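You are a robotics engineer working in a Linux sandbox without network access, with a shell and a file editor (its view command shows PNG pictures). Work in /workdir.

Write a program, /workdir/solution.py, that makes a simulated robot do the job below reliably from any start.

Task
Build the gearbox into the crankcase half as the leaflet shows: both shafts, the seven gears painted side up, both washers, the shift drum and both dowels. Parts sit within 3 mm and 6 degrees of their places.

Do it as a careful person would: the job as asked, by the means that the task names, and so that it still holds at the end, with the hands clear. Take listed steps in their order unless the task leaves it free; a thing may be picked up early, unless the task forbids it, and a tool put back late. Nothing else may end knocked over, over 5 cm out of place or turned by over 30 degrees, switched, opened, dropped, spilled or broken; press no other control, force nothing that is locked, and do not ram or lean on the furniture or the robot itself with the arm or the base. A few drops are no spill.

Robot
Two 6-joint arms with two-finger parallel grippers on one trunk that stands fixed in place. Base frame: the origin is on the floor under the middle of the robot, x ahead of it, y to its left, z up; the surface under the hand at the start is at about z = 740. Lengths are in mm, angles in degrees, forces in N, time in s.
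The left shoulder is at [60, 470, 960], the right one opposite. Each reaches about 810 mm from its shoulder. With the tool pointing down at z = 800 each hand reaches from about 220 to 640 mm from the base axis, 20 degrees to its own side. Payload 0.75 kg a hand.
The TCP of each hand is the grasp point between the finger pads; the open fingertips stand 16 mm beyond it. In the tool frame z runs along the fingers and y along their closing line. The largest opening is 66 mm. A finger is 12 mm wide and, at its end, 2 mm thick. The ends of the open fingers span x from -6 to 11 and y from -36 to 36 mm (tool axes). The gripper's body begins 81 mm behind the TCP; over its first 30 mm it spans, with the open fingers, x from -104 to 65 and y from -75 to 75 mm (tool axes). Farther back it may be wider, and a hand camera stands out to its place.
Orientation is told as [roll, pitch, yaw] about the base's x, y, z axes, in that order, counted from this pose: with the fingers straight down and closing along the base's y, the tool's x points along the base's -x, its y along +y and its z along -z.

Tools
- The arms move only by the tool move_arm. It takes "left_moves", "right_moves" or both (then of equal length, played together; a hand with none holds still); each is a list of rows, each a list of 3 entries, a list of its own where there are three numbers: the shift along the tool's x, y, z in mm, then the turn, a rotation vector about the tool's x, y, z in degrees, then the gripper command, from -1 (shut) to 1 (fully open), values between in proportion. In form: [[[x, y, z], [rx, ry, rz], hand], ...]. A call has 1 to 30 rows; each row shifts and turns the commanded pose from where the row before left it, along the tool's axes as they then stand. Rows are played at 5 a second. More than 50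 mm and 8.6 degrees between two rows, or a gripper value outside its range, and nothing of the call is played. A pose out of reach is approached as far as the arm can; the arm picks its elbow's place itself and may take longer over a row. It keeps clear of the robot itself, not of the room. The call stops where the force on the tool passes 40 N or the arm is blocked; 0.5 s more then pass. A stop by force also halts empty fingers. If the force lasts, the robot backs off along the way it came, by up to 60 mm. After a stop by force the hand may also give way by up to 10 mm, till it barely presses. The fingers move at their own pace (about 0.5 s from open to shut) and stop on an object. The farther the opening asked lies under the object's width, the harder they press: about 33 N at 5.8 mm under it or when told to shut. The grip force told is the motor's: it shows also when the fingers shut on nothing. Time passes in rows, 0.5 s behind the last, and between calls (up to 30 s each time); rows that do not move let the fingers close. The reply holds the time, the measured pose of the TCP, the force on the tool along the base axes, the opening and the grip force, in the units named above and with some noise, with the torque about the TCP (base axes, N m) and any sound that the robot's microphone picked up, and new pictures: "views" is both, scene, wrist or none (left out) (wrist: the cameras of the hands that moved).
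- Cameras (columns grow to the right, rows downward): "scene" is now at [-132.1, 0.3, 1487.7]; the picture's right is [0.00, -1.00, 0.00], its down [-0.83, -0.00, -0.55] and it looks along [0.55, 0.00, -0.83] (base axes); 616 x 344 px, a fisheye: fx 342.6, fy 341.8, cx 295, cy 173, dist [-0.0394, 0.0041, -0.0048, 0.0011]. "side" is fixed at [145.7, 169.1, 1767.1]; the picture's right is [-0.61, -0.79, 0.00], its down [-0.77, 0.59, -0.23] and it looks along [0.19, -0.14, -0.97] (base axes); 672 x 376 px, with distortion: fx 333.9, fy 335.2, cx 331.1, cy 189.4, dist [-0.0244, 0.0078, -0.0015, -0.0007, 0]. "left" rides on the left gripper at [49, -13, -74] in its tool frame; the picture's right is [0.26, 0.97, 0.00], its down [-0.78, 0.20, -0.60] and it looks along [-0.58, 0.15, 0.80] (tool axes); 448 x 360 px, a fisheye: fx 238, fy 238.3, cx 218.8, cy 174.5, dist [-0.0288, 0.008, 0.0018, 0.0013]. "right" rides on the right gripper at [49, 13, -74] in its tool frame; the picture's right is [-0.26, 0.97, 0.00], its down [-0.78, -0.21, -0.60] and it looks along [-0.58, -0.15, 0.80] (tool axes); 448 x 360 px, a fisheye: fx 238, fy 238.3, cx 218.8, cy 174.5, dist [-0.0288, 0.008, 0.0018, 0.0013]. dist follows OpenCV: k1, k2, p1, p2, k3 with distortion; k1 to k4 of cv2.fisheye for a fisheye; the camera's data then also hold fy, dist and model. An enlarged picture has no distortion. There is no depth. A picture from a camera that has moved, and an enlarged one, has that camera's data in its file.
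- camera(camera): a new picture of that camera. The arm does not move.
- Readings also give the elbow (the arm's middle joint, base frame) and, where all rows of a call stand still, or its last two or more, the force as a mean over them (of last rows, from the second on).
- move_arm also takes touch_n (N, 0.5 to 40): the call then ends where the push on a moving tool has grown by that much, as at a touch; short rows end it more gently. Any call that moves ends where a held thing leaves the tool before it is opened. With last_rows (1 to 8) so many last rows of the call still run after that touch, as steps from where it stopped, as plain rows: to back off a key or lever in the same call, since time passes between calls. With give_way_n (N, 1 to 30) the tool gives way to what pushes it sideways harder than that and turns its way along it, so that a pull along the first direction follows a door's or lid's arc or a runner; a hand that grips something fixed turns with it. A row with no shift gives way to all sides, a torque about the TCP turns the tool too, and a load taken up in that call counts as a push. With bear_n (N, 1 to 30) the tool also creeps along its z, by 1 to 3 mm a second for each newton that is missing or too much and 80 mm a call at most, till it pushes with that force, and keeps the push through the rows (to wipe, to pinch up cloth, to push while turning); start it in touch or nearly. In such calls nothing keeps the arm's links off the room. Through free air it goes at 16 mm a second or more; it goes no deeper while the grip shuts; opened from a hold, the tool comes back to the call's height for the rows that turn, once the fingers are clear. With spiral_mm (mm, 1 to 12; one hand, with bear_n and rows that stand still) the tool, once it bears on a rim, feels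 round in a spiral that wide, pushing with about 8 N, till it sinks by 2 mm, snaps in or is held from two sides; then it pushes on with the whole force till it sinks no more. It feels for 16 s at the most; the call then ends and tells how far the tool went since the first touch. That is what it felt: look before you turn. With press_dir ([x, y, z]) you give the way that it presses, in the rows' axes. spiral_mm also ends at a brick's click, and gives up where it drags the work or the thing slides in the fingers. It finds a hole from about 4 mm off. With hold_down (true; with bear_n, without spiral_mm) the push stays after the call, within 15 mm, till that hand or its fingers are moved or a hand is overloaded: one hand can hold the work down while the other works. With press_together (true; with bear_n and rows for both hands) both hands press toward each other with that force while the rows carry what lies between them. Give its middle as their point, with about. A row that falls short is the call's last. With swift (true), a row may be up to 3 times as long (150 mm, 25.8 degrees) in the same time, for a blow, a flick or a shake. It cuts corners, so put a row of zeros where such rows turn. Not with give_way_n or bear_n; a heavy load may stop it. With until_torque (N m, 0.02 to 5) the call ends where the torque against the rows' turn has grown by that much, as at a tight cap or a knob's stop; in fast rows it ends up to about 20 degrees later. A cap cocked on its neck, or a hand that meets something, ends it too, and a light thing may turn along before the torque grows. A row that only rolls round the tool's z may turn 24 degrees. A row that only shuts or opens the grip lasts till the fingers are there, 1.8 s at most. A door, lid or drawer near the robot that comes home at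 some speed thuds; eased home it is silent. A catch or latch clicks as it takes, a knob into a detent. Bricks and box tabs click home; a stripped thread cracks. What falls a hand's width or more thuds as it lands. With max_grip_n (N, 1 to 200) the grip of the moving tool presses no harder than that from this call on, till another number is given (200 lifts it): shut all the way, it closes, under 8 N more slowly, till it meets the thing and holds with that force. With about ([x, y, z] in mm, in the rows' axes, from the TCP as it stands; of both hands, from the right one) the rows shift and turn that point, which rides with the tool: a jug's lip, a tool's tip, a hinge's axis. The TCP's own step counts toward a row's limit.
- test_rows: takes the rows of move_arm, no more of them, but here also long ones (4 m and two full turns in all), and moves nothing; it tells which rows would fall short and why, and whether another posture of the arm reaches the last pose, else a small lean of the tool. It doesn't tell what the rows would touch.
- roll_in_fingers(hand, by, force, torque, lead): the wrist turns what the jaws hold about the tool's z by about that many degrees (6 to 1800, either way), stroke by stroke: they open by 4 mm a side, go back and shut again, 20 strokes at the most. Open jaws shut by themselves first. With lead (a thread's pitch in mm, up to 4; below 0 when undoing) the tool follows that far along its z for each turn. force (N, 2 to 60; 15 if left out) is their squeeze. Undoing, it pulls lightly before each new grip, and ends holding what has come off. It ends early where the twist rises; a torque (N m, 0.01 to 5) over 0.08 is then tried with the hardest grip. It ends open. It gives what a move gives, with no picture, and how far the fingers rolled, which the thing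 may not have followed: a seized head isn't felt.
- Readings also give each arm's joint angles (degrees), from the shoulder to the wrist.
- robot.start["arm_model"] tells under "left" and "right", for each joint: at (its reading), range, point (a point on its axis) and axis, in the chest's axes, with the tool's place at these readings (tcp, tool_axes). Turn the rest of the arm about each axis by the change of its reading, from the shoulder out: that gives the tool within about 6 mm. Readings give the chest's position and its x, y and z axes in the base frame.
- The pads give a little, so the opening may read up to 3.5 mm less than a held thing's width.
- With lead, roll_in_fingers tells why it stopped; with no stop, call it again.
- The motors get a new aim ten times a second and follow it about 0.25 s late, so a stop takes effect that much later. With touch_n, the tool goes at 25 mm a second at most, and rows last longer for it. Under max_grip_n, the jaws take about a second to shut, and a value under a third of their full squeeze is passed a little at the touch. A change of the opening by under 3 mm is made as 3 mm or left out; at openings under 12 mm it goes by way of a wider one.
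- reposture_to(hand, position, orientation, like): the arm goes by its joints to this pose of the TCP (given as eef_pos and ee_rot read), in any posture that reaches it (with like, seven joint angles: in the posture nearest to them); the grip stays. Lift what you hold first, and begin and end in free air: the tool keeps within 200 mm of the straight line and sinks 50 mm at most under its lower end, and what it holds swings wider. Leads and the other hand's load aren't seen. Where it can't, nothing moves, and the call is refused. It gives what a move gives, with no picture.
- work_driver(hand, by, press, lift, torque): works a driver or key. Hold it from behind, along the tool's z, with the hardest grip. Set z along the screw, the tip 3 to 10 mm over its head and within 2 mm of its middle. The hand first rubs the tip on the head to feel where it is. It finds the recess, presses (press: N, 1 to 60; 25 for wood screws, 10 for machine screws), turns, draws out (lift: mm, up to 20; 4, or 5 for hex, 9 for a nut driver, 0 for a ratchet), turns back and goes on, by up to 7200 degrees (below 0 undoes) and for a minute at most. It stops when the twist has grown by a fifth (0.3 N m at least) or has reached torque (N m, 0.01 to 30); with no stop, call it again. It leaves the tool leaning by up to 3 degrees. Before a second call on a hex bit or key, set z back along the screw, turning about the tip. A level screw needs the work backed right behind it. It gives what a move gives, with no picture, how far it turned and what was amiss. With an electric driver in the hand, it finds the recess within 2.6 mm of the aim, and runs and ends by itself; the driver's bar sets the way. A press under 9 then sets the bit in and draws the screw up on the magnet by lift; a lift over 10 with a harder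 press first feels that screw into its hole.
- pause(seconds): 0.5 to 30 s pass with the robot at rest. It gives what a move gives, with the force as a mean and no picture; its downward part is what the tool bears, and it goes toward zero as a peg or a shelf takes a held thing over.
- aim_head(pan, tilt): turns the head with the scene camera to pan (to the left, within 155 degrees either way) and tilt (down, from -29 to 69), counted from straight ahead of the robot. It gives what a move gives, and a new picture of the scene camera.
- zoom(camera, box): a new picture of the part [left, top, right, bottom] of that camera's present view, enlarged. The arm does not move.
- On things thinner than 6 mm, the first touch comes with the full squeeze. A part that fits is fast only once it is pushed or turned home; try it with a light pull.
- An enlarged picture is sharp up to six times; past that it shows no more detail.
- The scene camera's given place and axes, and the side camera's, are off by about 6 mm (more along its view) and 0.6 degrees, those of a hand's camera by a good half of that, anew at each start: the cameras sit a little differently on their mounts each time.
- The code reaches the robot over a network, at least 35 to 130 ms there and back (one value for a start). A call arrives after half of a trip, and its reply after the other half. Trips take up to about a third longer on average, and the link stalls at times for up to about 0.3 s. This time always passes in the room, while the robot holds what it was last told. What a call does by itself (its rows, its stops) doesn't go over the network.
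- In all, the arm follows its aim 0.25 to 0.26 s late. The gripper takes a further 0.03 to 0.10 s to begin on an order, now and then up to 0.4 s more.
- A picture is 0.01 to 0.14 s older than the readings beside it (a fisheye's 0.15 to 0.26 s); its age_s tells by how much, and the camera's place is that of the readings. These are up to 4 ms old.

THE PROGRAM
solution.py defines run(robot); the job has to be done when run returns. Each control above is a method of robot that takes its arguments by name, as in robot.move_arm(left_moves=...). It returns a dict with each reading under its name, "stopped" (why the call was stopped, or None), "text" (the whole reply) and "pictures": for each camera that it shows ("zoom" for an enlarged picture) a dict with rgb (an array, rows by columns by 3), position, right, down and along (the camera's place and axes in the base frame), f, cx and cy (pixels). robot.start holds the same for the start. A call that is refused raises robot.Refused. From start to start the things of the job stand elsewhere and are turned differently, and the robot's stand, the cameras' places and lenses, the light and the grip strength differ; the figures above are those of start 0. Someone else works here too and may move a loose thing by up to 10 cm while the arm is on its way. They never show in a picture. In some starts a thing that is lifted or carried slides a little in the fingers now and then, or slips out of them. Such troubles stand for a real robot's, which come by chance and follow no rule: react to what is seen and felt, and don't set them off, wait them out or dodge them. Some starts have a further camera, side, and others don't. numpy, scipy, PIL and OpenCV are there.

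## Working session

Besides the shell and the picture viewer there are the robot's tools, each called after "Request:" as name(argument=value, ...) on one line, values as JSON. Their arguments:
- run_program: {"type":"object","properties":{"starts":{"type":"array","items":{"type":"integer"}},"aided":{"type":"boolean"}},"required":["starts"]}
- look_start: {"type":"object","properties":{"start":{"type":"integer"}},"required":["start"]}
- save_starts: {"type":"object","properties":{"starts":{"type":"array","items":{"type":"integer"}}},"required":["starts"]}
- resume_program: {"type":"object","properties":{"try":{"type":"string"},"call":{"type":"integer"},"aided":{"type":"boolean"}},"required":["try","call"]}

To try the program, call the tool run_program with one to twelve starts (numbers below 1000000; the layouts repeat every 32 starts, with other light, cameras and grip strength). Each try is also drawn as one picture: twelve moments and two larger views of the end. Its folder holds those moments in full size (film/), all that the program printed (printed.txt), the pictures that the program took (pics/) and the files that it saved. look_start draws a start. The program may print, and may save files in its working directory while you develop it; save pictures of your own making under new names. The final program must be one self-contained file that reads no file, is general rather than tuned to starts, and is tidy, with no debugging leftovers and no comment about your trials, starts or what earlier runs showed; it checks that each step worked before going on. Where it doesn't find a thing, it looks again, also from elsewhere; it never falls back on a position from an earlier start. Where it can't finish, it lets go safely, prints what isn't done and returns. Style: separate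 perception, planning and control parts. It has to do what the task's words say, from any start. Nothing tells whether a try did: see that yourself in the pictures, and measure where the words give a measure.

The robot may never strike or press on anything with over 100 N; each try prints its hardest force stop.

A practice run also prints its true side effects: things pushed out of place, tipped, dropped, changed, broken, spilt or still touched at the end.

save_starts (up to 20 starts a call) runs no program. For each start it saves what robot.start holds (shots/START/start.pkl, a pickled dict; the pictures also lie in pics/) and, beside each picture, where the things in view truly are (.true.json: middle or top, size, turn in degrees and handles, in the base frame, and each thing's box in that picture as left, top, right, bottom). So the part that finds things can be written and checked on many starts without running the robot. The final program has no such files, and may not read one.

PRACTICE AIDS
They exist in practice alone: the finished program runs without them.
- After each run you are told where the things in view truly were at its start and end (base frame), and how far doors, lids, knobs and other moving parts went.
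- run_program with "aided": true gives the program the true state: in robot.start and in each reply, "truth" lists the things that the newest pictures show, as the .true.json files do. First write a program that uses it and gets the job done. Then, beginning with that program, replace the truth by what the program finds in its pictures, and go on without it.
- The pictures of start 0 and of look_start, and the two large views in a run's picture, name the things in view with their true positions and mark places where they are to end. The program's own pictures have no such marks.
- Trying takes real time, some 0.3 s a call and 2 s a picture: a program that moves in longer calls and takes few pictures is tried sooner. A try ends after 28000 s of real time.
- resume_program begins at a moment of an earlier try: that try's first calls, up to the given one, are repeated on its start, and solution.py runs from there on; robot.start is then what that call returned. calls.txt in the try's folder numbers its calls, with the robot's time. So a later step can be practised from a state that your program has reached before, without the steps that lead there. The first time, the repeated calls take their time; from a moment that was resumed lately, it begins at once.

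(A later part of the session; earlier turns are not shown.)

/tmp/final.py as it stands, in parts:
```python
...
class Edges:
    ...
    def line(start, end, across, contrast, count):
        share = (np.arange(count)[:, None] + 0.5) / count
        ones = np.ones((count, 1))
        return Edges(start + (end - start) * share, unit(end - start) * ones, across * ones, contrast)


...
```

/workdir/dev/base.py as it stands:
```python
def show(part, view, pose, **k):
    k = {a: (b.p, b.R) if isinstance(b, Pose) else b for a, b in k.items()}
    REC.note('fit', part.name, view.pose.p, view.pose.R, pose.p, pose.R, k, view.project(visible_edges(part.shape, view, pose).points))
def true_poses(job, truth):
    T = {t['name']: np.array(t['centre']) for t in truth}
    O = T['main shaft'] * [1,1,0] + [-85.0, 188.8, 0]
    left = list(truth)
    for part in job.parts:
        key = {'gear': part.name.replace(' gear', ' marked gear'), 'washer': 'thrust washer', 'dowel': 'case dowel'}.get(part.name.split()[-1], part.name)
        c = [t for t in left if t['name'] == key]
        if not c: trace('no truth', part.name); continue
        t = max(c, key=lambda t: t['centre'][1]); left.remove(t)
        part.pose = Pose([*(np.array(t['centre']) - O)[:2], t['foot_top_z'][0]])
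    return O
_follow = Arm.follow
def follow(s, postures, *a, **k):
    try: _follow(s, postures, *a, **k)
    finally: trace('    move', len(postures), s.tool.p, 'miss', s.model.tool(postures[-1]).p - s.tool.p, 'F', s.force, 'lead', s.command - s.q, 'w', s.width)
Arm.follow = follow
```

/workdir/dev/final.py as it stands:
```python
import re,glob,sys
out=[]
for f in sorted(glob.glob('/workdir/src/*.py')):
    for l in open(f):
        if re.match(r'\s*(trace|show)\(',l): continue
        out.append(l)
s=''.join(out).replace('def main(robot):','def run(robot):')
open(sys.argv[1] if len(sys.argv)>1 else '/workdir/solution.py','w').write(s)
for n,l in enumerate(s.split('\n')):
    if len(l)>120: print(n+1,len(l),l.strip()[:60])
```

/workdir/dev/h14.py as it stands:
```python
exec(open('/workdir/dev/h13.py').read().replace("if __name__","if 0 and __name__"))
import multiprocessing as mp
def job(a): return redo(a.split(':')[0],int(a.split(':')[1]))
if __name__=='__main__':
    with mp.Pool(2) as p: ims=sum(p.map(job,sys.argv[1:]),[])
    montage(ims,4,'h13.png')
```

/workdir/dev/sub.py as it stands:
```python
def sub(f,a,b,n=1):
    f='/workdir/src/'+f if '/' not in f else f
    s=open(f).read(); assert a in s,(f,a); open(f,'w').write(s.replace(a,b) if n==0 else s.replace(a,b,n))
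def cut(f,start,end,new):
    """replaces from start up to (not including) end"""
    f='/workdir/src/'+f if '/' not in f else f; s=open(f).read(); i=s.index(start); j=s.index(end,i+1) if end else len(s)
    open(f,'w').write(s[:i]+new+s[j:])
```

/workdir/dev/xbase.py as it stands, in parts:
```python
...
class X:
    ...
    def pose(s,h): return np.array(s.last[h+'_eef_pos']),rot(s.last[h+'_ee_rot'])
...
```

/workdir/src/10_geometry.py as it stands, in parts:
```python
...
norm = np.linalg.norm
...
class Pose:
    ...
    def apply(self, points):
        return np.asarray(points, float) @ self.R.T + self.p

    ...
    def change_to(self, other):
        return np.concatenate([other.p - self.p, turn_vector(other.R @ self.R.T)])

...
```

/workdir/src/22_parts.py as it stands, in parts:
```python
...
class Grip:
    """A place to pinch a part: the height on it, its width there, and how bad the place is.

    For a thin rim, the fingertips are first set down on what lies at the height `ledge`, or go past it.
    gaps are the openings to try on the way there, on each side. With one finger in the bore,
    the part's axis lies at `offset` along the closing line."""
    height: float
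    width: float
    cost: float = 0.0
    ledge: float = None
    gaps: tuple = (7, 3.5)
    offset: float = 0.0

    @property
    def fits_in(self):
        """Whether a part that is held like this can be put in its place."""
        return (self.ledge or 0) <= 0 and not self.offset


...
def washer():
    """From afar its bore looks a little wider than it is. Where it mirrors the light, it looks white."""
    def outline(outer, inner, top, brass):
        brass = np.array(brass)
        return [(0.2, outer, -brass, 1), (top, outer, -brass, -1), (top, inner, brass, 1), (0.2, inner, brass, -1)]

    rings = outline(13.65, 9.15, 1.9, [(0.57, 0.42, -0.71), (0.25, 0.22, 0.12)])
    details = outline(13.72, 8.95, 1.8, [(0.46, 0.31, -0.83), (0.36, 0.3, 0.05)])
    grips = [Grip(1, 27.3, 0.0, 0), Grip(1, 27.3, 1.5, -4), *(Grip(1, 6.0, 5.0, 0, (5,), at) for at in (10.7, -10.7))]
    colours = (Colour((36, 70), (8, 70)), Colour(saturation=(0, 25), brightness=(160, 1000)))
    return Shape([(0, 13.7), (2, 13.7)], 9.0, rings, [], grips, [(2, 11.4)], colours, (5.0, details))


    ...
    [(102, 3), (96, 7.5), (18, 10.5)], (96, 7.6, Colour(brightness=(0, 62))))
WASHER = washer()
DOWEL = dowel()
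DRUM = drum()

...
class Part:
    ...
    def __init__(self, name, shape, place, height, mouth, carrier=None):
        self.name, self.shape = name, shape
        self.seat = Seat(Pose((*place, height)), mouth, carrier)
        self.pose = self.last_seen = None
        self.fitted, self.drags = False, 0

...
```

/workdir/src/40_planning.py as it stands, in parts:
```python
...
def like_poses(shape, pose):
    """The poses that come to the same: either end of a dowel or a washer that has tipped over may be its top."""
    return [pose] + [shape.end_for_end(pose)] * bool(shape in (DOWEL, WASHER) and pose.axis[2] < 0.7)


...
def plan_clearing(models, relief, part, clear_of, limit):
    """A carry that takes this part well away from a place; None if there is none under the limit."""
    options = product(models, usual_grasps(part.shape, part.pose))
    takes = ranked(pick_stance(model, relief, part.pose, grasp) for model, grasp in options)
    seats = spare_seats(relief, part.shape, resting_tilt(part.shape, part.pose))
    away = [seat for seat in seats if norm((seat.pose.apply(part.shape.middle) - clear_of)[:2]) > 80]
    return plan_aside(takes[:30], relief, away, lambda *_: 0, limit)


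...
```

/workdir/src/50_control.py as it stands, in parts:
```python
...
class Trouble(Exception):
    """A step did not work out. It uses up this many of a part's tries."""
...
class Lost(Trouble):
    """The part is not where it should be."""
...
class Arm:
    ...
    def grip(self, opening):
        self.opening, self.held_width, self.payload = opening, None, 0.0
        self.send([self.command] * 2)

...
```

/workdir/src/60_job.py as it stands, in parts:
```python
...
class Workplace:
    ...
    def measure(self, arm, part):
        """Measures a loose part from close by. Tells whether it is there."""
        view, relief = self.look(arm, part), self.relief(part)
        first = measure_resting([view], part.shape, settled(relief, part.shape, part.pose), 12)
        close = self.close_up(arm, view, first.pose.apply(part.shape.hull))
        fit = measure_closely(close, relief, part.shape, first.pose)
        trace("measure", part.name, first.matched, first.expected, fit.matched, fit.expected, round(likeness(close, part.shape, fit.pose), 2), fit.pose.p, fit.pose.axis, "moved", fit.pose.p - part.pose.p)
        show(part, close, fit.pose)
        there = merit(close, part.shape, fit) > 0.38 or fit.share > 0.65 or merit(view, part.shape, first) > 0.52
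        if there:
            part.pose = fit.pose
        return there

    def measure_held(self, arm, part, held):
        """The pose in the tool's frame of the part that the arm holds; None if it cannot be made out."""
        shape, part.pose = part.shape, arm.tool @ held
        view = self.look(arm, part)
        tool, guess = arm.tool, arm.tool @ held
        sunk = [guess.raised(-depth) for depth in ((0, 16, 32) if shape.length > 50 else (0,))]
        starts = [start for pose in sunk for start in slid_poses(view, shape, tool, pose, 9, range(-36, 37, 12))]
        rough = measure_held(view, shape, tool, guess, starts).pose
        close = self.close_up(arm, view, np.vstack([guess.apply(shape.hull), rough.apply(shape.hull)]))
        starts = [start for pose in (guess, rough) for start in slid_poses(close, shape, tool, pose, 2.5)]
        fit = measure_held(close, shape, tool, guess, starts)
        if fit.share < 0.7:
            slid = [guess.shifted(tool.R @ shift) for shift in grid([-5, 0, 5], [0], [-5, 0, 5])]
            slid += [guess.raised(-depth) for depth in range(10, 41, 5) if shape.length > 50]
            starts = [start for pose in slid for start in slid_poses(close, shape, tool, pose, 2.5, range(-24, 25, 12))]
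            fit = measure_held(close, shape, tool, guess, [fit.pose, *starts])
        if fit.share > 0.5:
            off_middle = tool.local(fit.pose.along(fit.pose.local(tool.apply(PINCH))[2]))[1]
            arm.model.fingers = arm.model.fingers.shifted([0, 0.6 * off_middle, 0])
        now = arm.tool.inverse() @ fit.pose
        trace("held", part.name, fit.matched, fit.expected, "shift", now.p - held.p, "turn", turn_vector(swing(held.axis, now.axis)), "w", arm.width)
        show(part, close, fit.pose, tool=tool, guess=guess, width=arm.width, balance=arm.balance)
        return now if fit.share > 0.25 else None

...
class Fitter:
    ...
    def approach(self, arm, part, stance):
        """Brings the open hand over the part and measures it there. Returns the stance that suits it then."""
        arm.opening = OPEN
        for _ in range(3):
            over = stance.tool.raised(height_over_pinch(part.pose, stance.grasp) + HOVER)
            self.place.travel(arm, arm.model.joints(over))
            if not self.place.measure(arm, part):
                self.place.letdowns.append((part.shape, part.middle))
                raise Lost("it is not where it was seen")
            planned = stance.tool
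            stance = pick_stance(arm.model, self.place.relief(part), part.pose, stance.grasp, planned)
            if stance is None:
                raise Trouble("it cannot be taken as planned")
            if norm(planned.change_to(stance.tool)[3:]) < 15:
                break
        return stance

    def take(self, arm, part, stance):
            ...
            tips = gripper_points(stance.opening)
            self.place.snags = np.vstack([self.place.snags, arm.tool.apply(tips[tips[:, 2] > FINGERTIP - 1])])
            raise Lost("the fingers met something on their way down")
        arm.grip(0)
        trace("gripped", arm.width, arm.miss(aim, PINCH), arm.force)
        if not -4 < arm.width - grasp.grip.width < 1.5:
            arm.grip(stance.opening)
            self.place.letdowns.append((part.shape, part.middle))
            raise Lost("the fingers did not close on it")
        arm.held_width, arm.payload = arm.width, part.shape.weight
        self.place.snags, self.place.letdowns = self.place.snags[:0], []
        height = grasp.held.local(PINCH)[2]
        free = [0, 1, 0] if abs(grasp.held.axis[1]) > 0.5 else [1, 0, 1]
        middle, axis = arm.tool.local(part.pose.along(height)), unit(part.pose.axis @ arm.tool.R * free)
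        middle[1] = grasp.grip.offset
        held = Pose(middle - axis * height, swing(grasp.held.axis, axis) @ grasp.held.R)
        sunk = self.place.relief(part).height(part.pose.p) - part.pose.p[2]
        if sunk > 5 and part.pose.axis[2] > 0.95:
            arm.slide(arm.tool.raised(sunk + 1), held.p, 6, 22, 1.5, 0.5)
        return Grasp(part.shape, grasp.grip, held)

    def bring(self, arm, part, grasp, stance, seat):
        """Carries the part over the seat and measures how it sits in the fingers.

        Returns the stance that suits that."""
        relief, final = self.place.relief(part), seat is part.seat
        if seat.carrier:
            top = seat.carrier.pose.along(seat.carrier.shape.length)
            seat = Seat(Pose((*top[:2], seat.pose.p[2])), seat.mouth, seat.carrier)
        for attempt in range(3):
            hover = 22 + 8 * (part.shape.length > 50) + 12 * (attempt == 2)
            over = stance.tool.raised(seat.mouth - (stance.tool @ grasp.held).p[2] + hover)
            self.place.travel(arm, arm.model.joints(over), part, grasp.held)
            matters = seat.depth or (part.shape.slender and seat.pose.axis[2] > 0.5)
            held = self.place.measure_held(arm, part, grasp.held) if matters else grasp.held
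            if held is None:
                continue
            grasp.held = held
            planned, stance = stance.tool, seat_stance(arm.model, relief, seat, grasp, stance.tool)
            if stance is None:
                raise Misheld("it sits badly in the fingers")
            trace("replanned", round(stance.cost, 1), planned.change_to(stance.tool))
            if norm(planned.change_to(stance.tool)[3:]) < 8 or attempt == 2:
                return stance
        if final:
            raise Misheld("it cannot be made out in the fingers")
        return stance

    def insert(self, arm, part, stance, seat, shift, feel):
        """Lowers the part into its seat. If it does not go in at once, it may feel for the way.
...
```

View /workdir/view/h13.png

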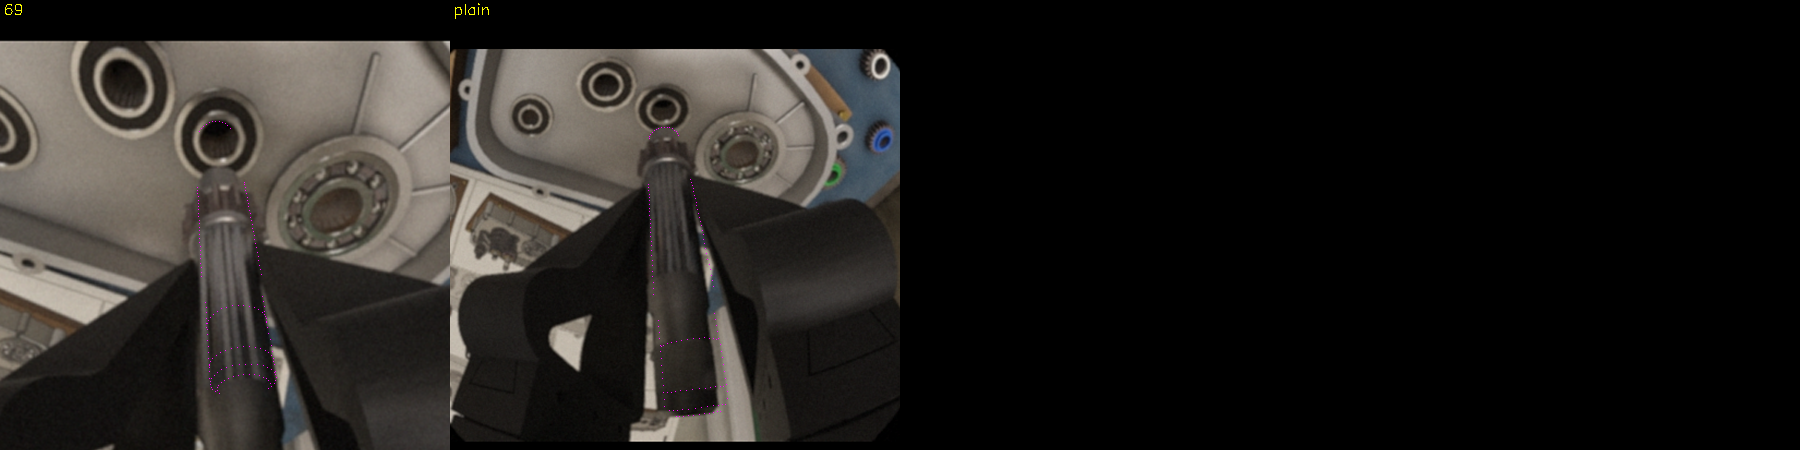

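```bash
cd /workdir && python3 - <<'EOF'
import sys; sys.path.insert(0,'dev')
from sub import sub
f='src/60_job.py'
sub(f, """            fit = measure_held(close, shape, tool, guess, [fit.pose, *starts])
""", """            other = measure_held(close, shape, tool, guess, [fit.pose, *starts])
            if other.share > fit.share + 0.1 or norm(other.pose.p - fit.pose.p) < 12:
                fit = other
""")
sub(f, """        if there:
            part.pose = fit.pose
""", """        if there:
            part.pose = max(like_poses(part.shape, fit.pose), key=lambda pose: pose.axis @ part.pose.axis)
""")
sub(f, """            if norm(planned.change_to(stance.tool)[3:]) < 15:
                break
        return stance
""", """            if norm(planned.change_to(stance.tool)[3:]) < 15:
                return stance
        raise Trouble("it looks different from each side")
""")
sub(f, """            if norm(planned.change_to(stance.tool)[3:]) < 8 or attempt == 2:
                return stance
        if final:
""", """            if norm(planned.change_to(stance.tool)[3:]) < (8 if attempt < 2 else 20):
                return stance
        if final or held is not None:
""")
sub(f, """            raise Lost("the fingers did not close on it")
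""", """            raise Lost("the fingers did not close on it")
        if part.shape is WASHER and arm.width < grasp.grip.width - ASKEW and part.regrips < 3 and not grasp.grip.offset:
            part.regrips += 1
            arm.grip(stance.opening)
            raise Lost("it sits askew in the fingers")
""")
sub('src/22_parts.py', "self.fitted, self.drags = False, 0", "self.fitted, self.drags, self.regrips = False, 0, 0")
sub('src/22_parts.py', "WASHER = washer()\n", "WASHER = washer()\nASKEW = 1.65  # an opening so far under a washer's width means that it is not square between the fingers\n")
sub('src/40_planning.py', '''    """A carry that takes this part well away from a place; None if there is none under the limit."""
''', '''    """A carry that takes this part well away from a place; None if there is none under the limit."""
    def gap(pose):
        return norm((pose.apply(part.shape.middle) - clear_of)[:2])

''')
sub('src/40_planning.py', "if norm((seat.pose.apply(part.shape.middle) - clear_of)[:2]) > 80]", "if gap(seat.pose) > np.clip(gap(part.pose) + 40, 80, 160)]")
sub('dev/h13.py', "        fit = measure_held(close, shape, tool, guess, [fit.pose, *starts])\n", "        other = measure_held(close, shape, tool, guess, [fit.pose, *starts])\n        if other.share > fit.share + 0.1 or norm(other.pose.p - fit.pose.p) < 12: fit = other\n")
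EOF
sed -n 238,252p src/22_parts.py; grep -n "def end_for_end" -A5 src/22_parts.py; OMP_NUM_THREADS=1 timeout 200 python3 dev/h14.py 038_start277:69 025_start67:84 026_start97:543 029_start230:111 032_start105:68 037_start258:110 025_start64:101 025_start64:104 2>&1 | cut -c1-200
```

```text
COUNTERSHAFT = shaft(
    [(0, 6), (1.5, 7.5), (15.9, 7.5), (16, 12.5), (18, 12.5), (18.1, 8.5), (87, 8.5), (89, 7.5),
     (100.5, 7.5), (102, 6)],
    [(102, 5.95, ANY_CONTRAST, 1), (100.4, 7.55, ANY_CONTRAST, -1), (99.5, 7.6, -BRIGHTER, 1),
     (92, 7.65, BRIGHTER, 1), (18, 12.3, ANY_CONTRAST, 0), (1.5, 7.5, ANY_CONTRAST, 1)],
    [(21, 85, 8.45, ANY_CONTRAST), (91, 99, 7.6, ANY_CONTRAST), (2, 15, 7.5, ANY_CONTRAST)],
    [Grip(45, 17), Grip(60, 17, 0.2), Grip(76, 17, 0.4)],
    [(102, 3), (96, 7.5), (18, 10.5)], (96, 7.6, Colour(brightness=(0, 62))))
WASHER = washer()
ASKEW = 1.65  # an opening so far under a washer's width means that it is not square between the fingers
DOWEL = dowel()
DRUM = drum()


@dataclass
133:    def end_for_end(self, pose):
134-        return pose @ Pose(UP * self.length, about_y(180))
135-
136-    def halo(self, eye):
137-        """Points a little outside the outline that the part has from this place."""
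138-        edges = self.edges(eye)
038_start277 69 main shaft rough 71 144 [ 0.19 -0.81 -0.38] first 65 138 [-0.73 -0.65 -0.23] final 65 138 [-0.73 -0.65 -0.23] old [  1.4    0.48 -41.7 ] 12
029_start230 111 countershaft rough 129 180 [ -1.66  -3.69 -12.14] first 129 177 [ -1.86  -3.12 -11.86] final 129 177 [ -1.85  -3.12 -11.87] old [ -1.08  -1.99 -11.32] 9
032_start105 68 main shaft rough 104 140 [ -2.81  -1.45 -13.38] first 108 138 [ -2.87  -1.19 -13.28] final 108 138 [ -2.87  -1.19 -13.28] old [ -2.87  -1.19 -13.28] 2
025_start64 101 countershaft rough 69 181 [  0.78  -6.9  -42.41] first 69 179 [  1.25  -3.09 -42.79] final 65 179 [  1.18  -3.76 -42.55] old [ -2.24  -9.82 -43.26] 7
025_start67 84 main shaft rough 92 141 [18.78 31.41  5.18] first 100 141 [19.53 32.17  6.12] final 101 141 [19.58 32.22  6.16] old [19.59 32.23  6.17] 11
026_start97 543 shift drum rough 95 160 [ -4.62   2.67 -19.82] first 152 236 [ -0.48  -0.6  -19.56] final 153 236 [ -0.49  -0.61 -19.56] old [ -0.49  -0.61 -19.56] 10
037_start258 110 countershaft rough 120 152 [-14.17 -37.27 -14.58] first 128 151 [-14.32 -37.13 -14.51] final 128 151 [-14.32 -37.13 -14.51] old [-14.32 -37.12 -14.51] 2
025_start64 104 countershaft rough 87 187 [  1.88 -11.09  -7.07] first 78 187 [  2.14 -10.92  -6.97] final 76 187 [  2.26 -10.67  -6.65] old [ -3.35 -67.42  22.93] 8
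```

```bash
cd /workdir && python3 - <<'EOF'
import sys; sys.path.insert(0,'dev')
from sub import sub
f='src/22_parts.py'
sub(f, "ASKEW = 1.65  # an opening so far under a washer's width means that it is not square between the fingers\n", "")
sub(f, '''    the part's axis lies at `offset` along the closing line."""''', '''    the part's axis lies at `offset` along the closing line. An opening under `least` means
    that the part is not square between the fingers."""''')
sub(f, """    offset: float = 0.0

    @property
    def fits_in""", """    offset: float = 0.0
    least: float = 0.0

    @property
    def fits_in""")
sub(f, """    grips = [Grip(1, 27.3, 0.0, 0), Grip(1, 27.3, 1.5, -4), *(Grip(1, 6.0, 5.0, 0, (5,), at) for at in (10.7, -10.7))]
""", """    grips = [Grip(1, 27.3, cost, ledge, least=25.65) for cost, ledge in ((0.0, 0), (1.5, -4))]
    grips += [Grip(1, 6.0, 5.0, 0, (5,), offset) for offset in (10.7, -10.7)]
""")
sub('src/60_job.py', "if part.shape is WASHER and arm.width < grasp.grip.width - ASKEW and part.regrips < 3 and not grasp.grip.offset:", "if arm.width < grasp.grip.least and part.regrips < 3:")
EOF
grep -n "replace(" src/*.py; python3 dev/final.py && python3 -c "import solution; print(solution.WASHER.grips)" && dev/mk.sh dev/base.py && diff <(cat src_old12/*.py) <(cat src/*.py) | grep '^[<>]' | cut -c1-140
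```

```text
src/34_finder.py:171:    return replace(fit, pose=pose), abs(sink)
src/40_planning.py:170:    return replace(stance, tool=stance.tool.raised(-sunk))
src/40_planning.py:189:                best = replace(stance, cost=stance.cost + extra)
[Grip(height=1, width=27.3, cost=0.0, ledge=0, gaps=(7, 3.5), offset=0.0, least=25.65), Grip(height=1, width=27.3, cost=1.5, ledge=-4, gaps=(7, 3.5), offset=0.0, least=25.65), Grip(height=1, width=6.0, cost=5.0, ledge=0, gaps=(5,), offset=10.7, least=0.0), Grip(height=1, width=6.0, cost=5.0, ledge=0, gaps=(5,), offset=-10.7, least=0.0)]
< def tool_turn(heading, tilt):
<     """Fingers down, hand camera behind them as seen along the heading, then tilted forward.
< 
<     The closing line of the fingers stays level."""
<     return about_z(heading) @ about_y(-tilt) @ FINGERS_DOWN
> def tool_turn(tilt):
>     """Fingers down, with the hand camera behind them, then tilted forward. Their closing line stays level."""
>     return about_y(-tilt) @ FINGERS_DOWN
<     the part's axis lies at `offset` along the closing line."""
>     the part's axis lies at `offset` along the closing line. An opening under `least` means
>     that the part is not square between the fingers."""
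>     least: float = 0.0
<     grips = [Grip(1, 27.3, 0.0, 0), Grip(1, 27.3, 1.5, -4), *(Grip(1, 6.0, 5.0, 0, (5,), at) for at in (10.7, -10.7))]
>     grips = [Grip(1, 27.3, cost, ledge, least=25.65) for cost, ledge in ((0.0, 0), (1.5, -4))]
>     grips += [Grip(1, 6.0, 5.0, 0, (5,), offset) for offset in (10.7, -10.7)]
<         self.fitted, self.drags = False, 0
>         self.fitted, self.drags, self.regrips = False, 0, 0
<     edges = Edges.join([CASE_EDGES])
<     seen = {id(view): edges[view.sees(edges.points)].placed(Pose(-camera.p)) for view in views}
>     seen = {id(view): CASE_EDGES[view.sees(CASE_EDGES.points)].placed(Pose(-camera.p)) for view in views}
<         R = tool_turn(0, tilt).T
>         R = tool_turn(tilt).T
>     def gap(pose):
>         return norm((pose.apply(part.shape.middle) - clear_of)[:2])
> 
<     away = [seat for seat in seats if norm((seat.pose.apply(part.shape.middle) - clear_of)[:2]) > 80]
>     away = [seat for seat in seats if gap(seat.pose) > np.clip(gap(part.pose) + 40, 80, 160)]
<                                              turn([roll, 0, 0]) @ tool_turn(0, tilt).T)) for tilt, roll in leans]
>                                              turn([roll, 0, 0]) @ tool_turn(tilt).T)) for tilt, roll in leans]
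<     def send(self, commands, **options):
>     def send(self, commands):
<             reply = self.play_rows([a.inverse() @ b for a, b in zip(poses, poses[1:])], **options)
>             reply = self.play_rows([a.inverse() @ b for a, b in zip(poses, poses[1:])])
<     def grip(self, opening, force=200):
>     def grip(self, opening):
<         self.send([self.command] * 2, max_grip_n=force)
>         self.send([self.command] * 2)
<             part.pose = fit.pose
>             part.pose = max(like_poses(part.shape, fit.pose), key=lambda pose: pose.axis @ part.pose.axis)
<             fit = measure_held(close, shape, tool, guess, [fit.pose, *starts])
>             other = measure_held(close, shape, tool, guess, [fit.pose, *starts])
>             if other.share > fit.share + 0.1 or norm(other.pose.p - fit.pose.p) < 12:
>                 fit = other
<                 break
<         return stance
>                 return stance
>         raise Trouble("it looks different from each side")
>         if arm.width < grasp.grip.least and part.regrips < 3:
>             part.regrips += 1
>             arm.grip(stance.opening)
>             raise Lost("it sits askew in the fingers")
<             if norm(planned.change_to(stance.tool)[3:]) < 8 or attempt == 2:
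>             if norm(planned.change_to(stance.tool)[3:]) < (8 if attempt < 2 else 20):
<         if final:
>         if final or held is not None:
```

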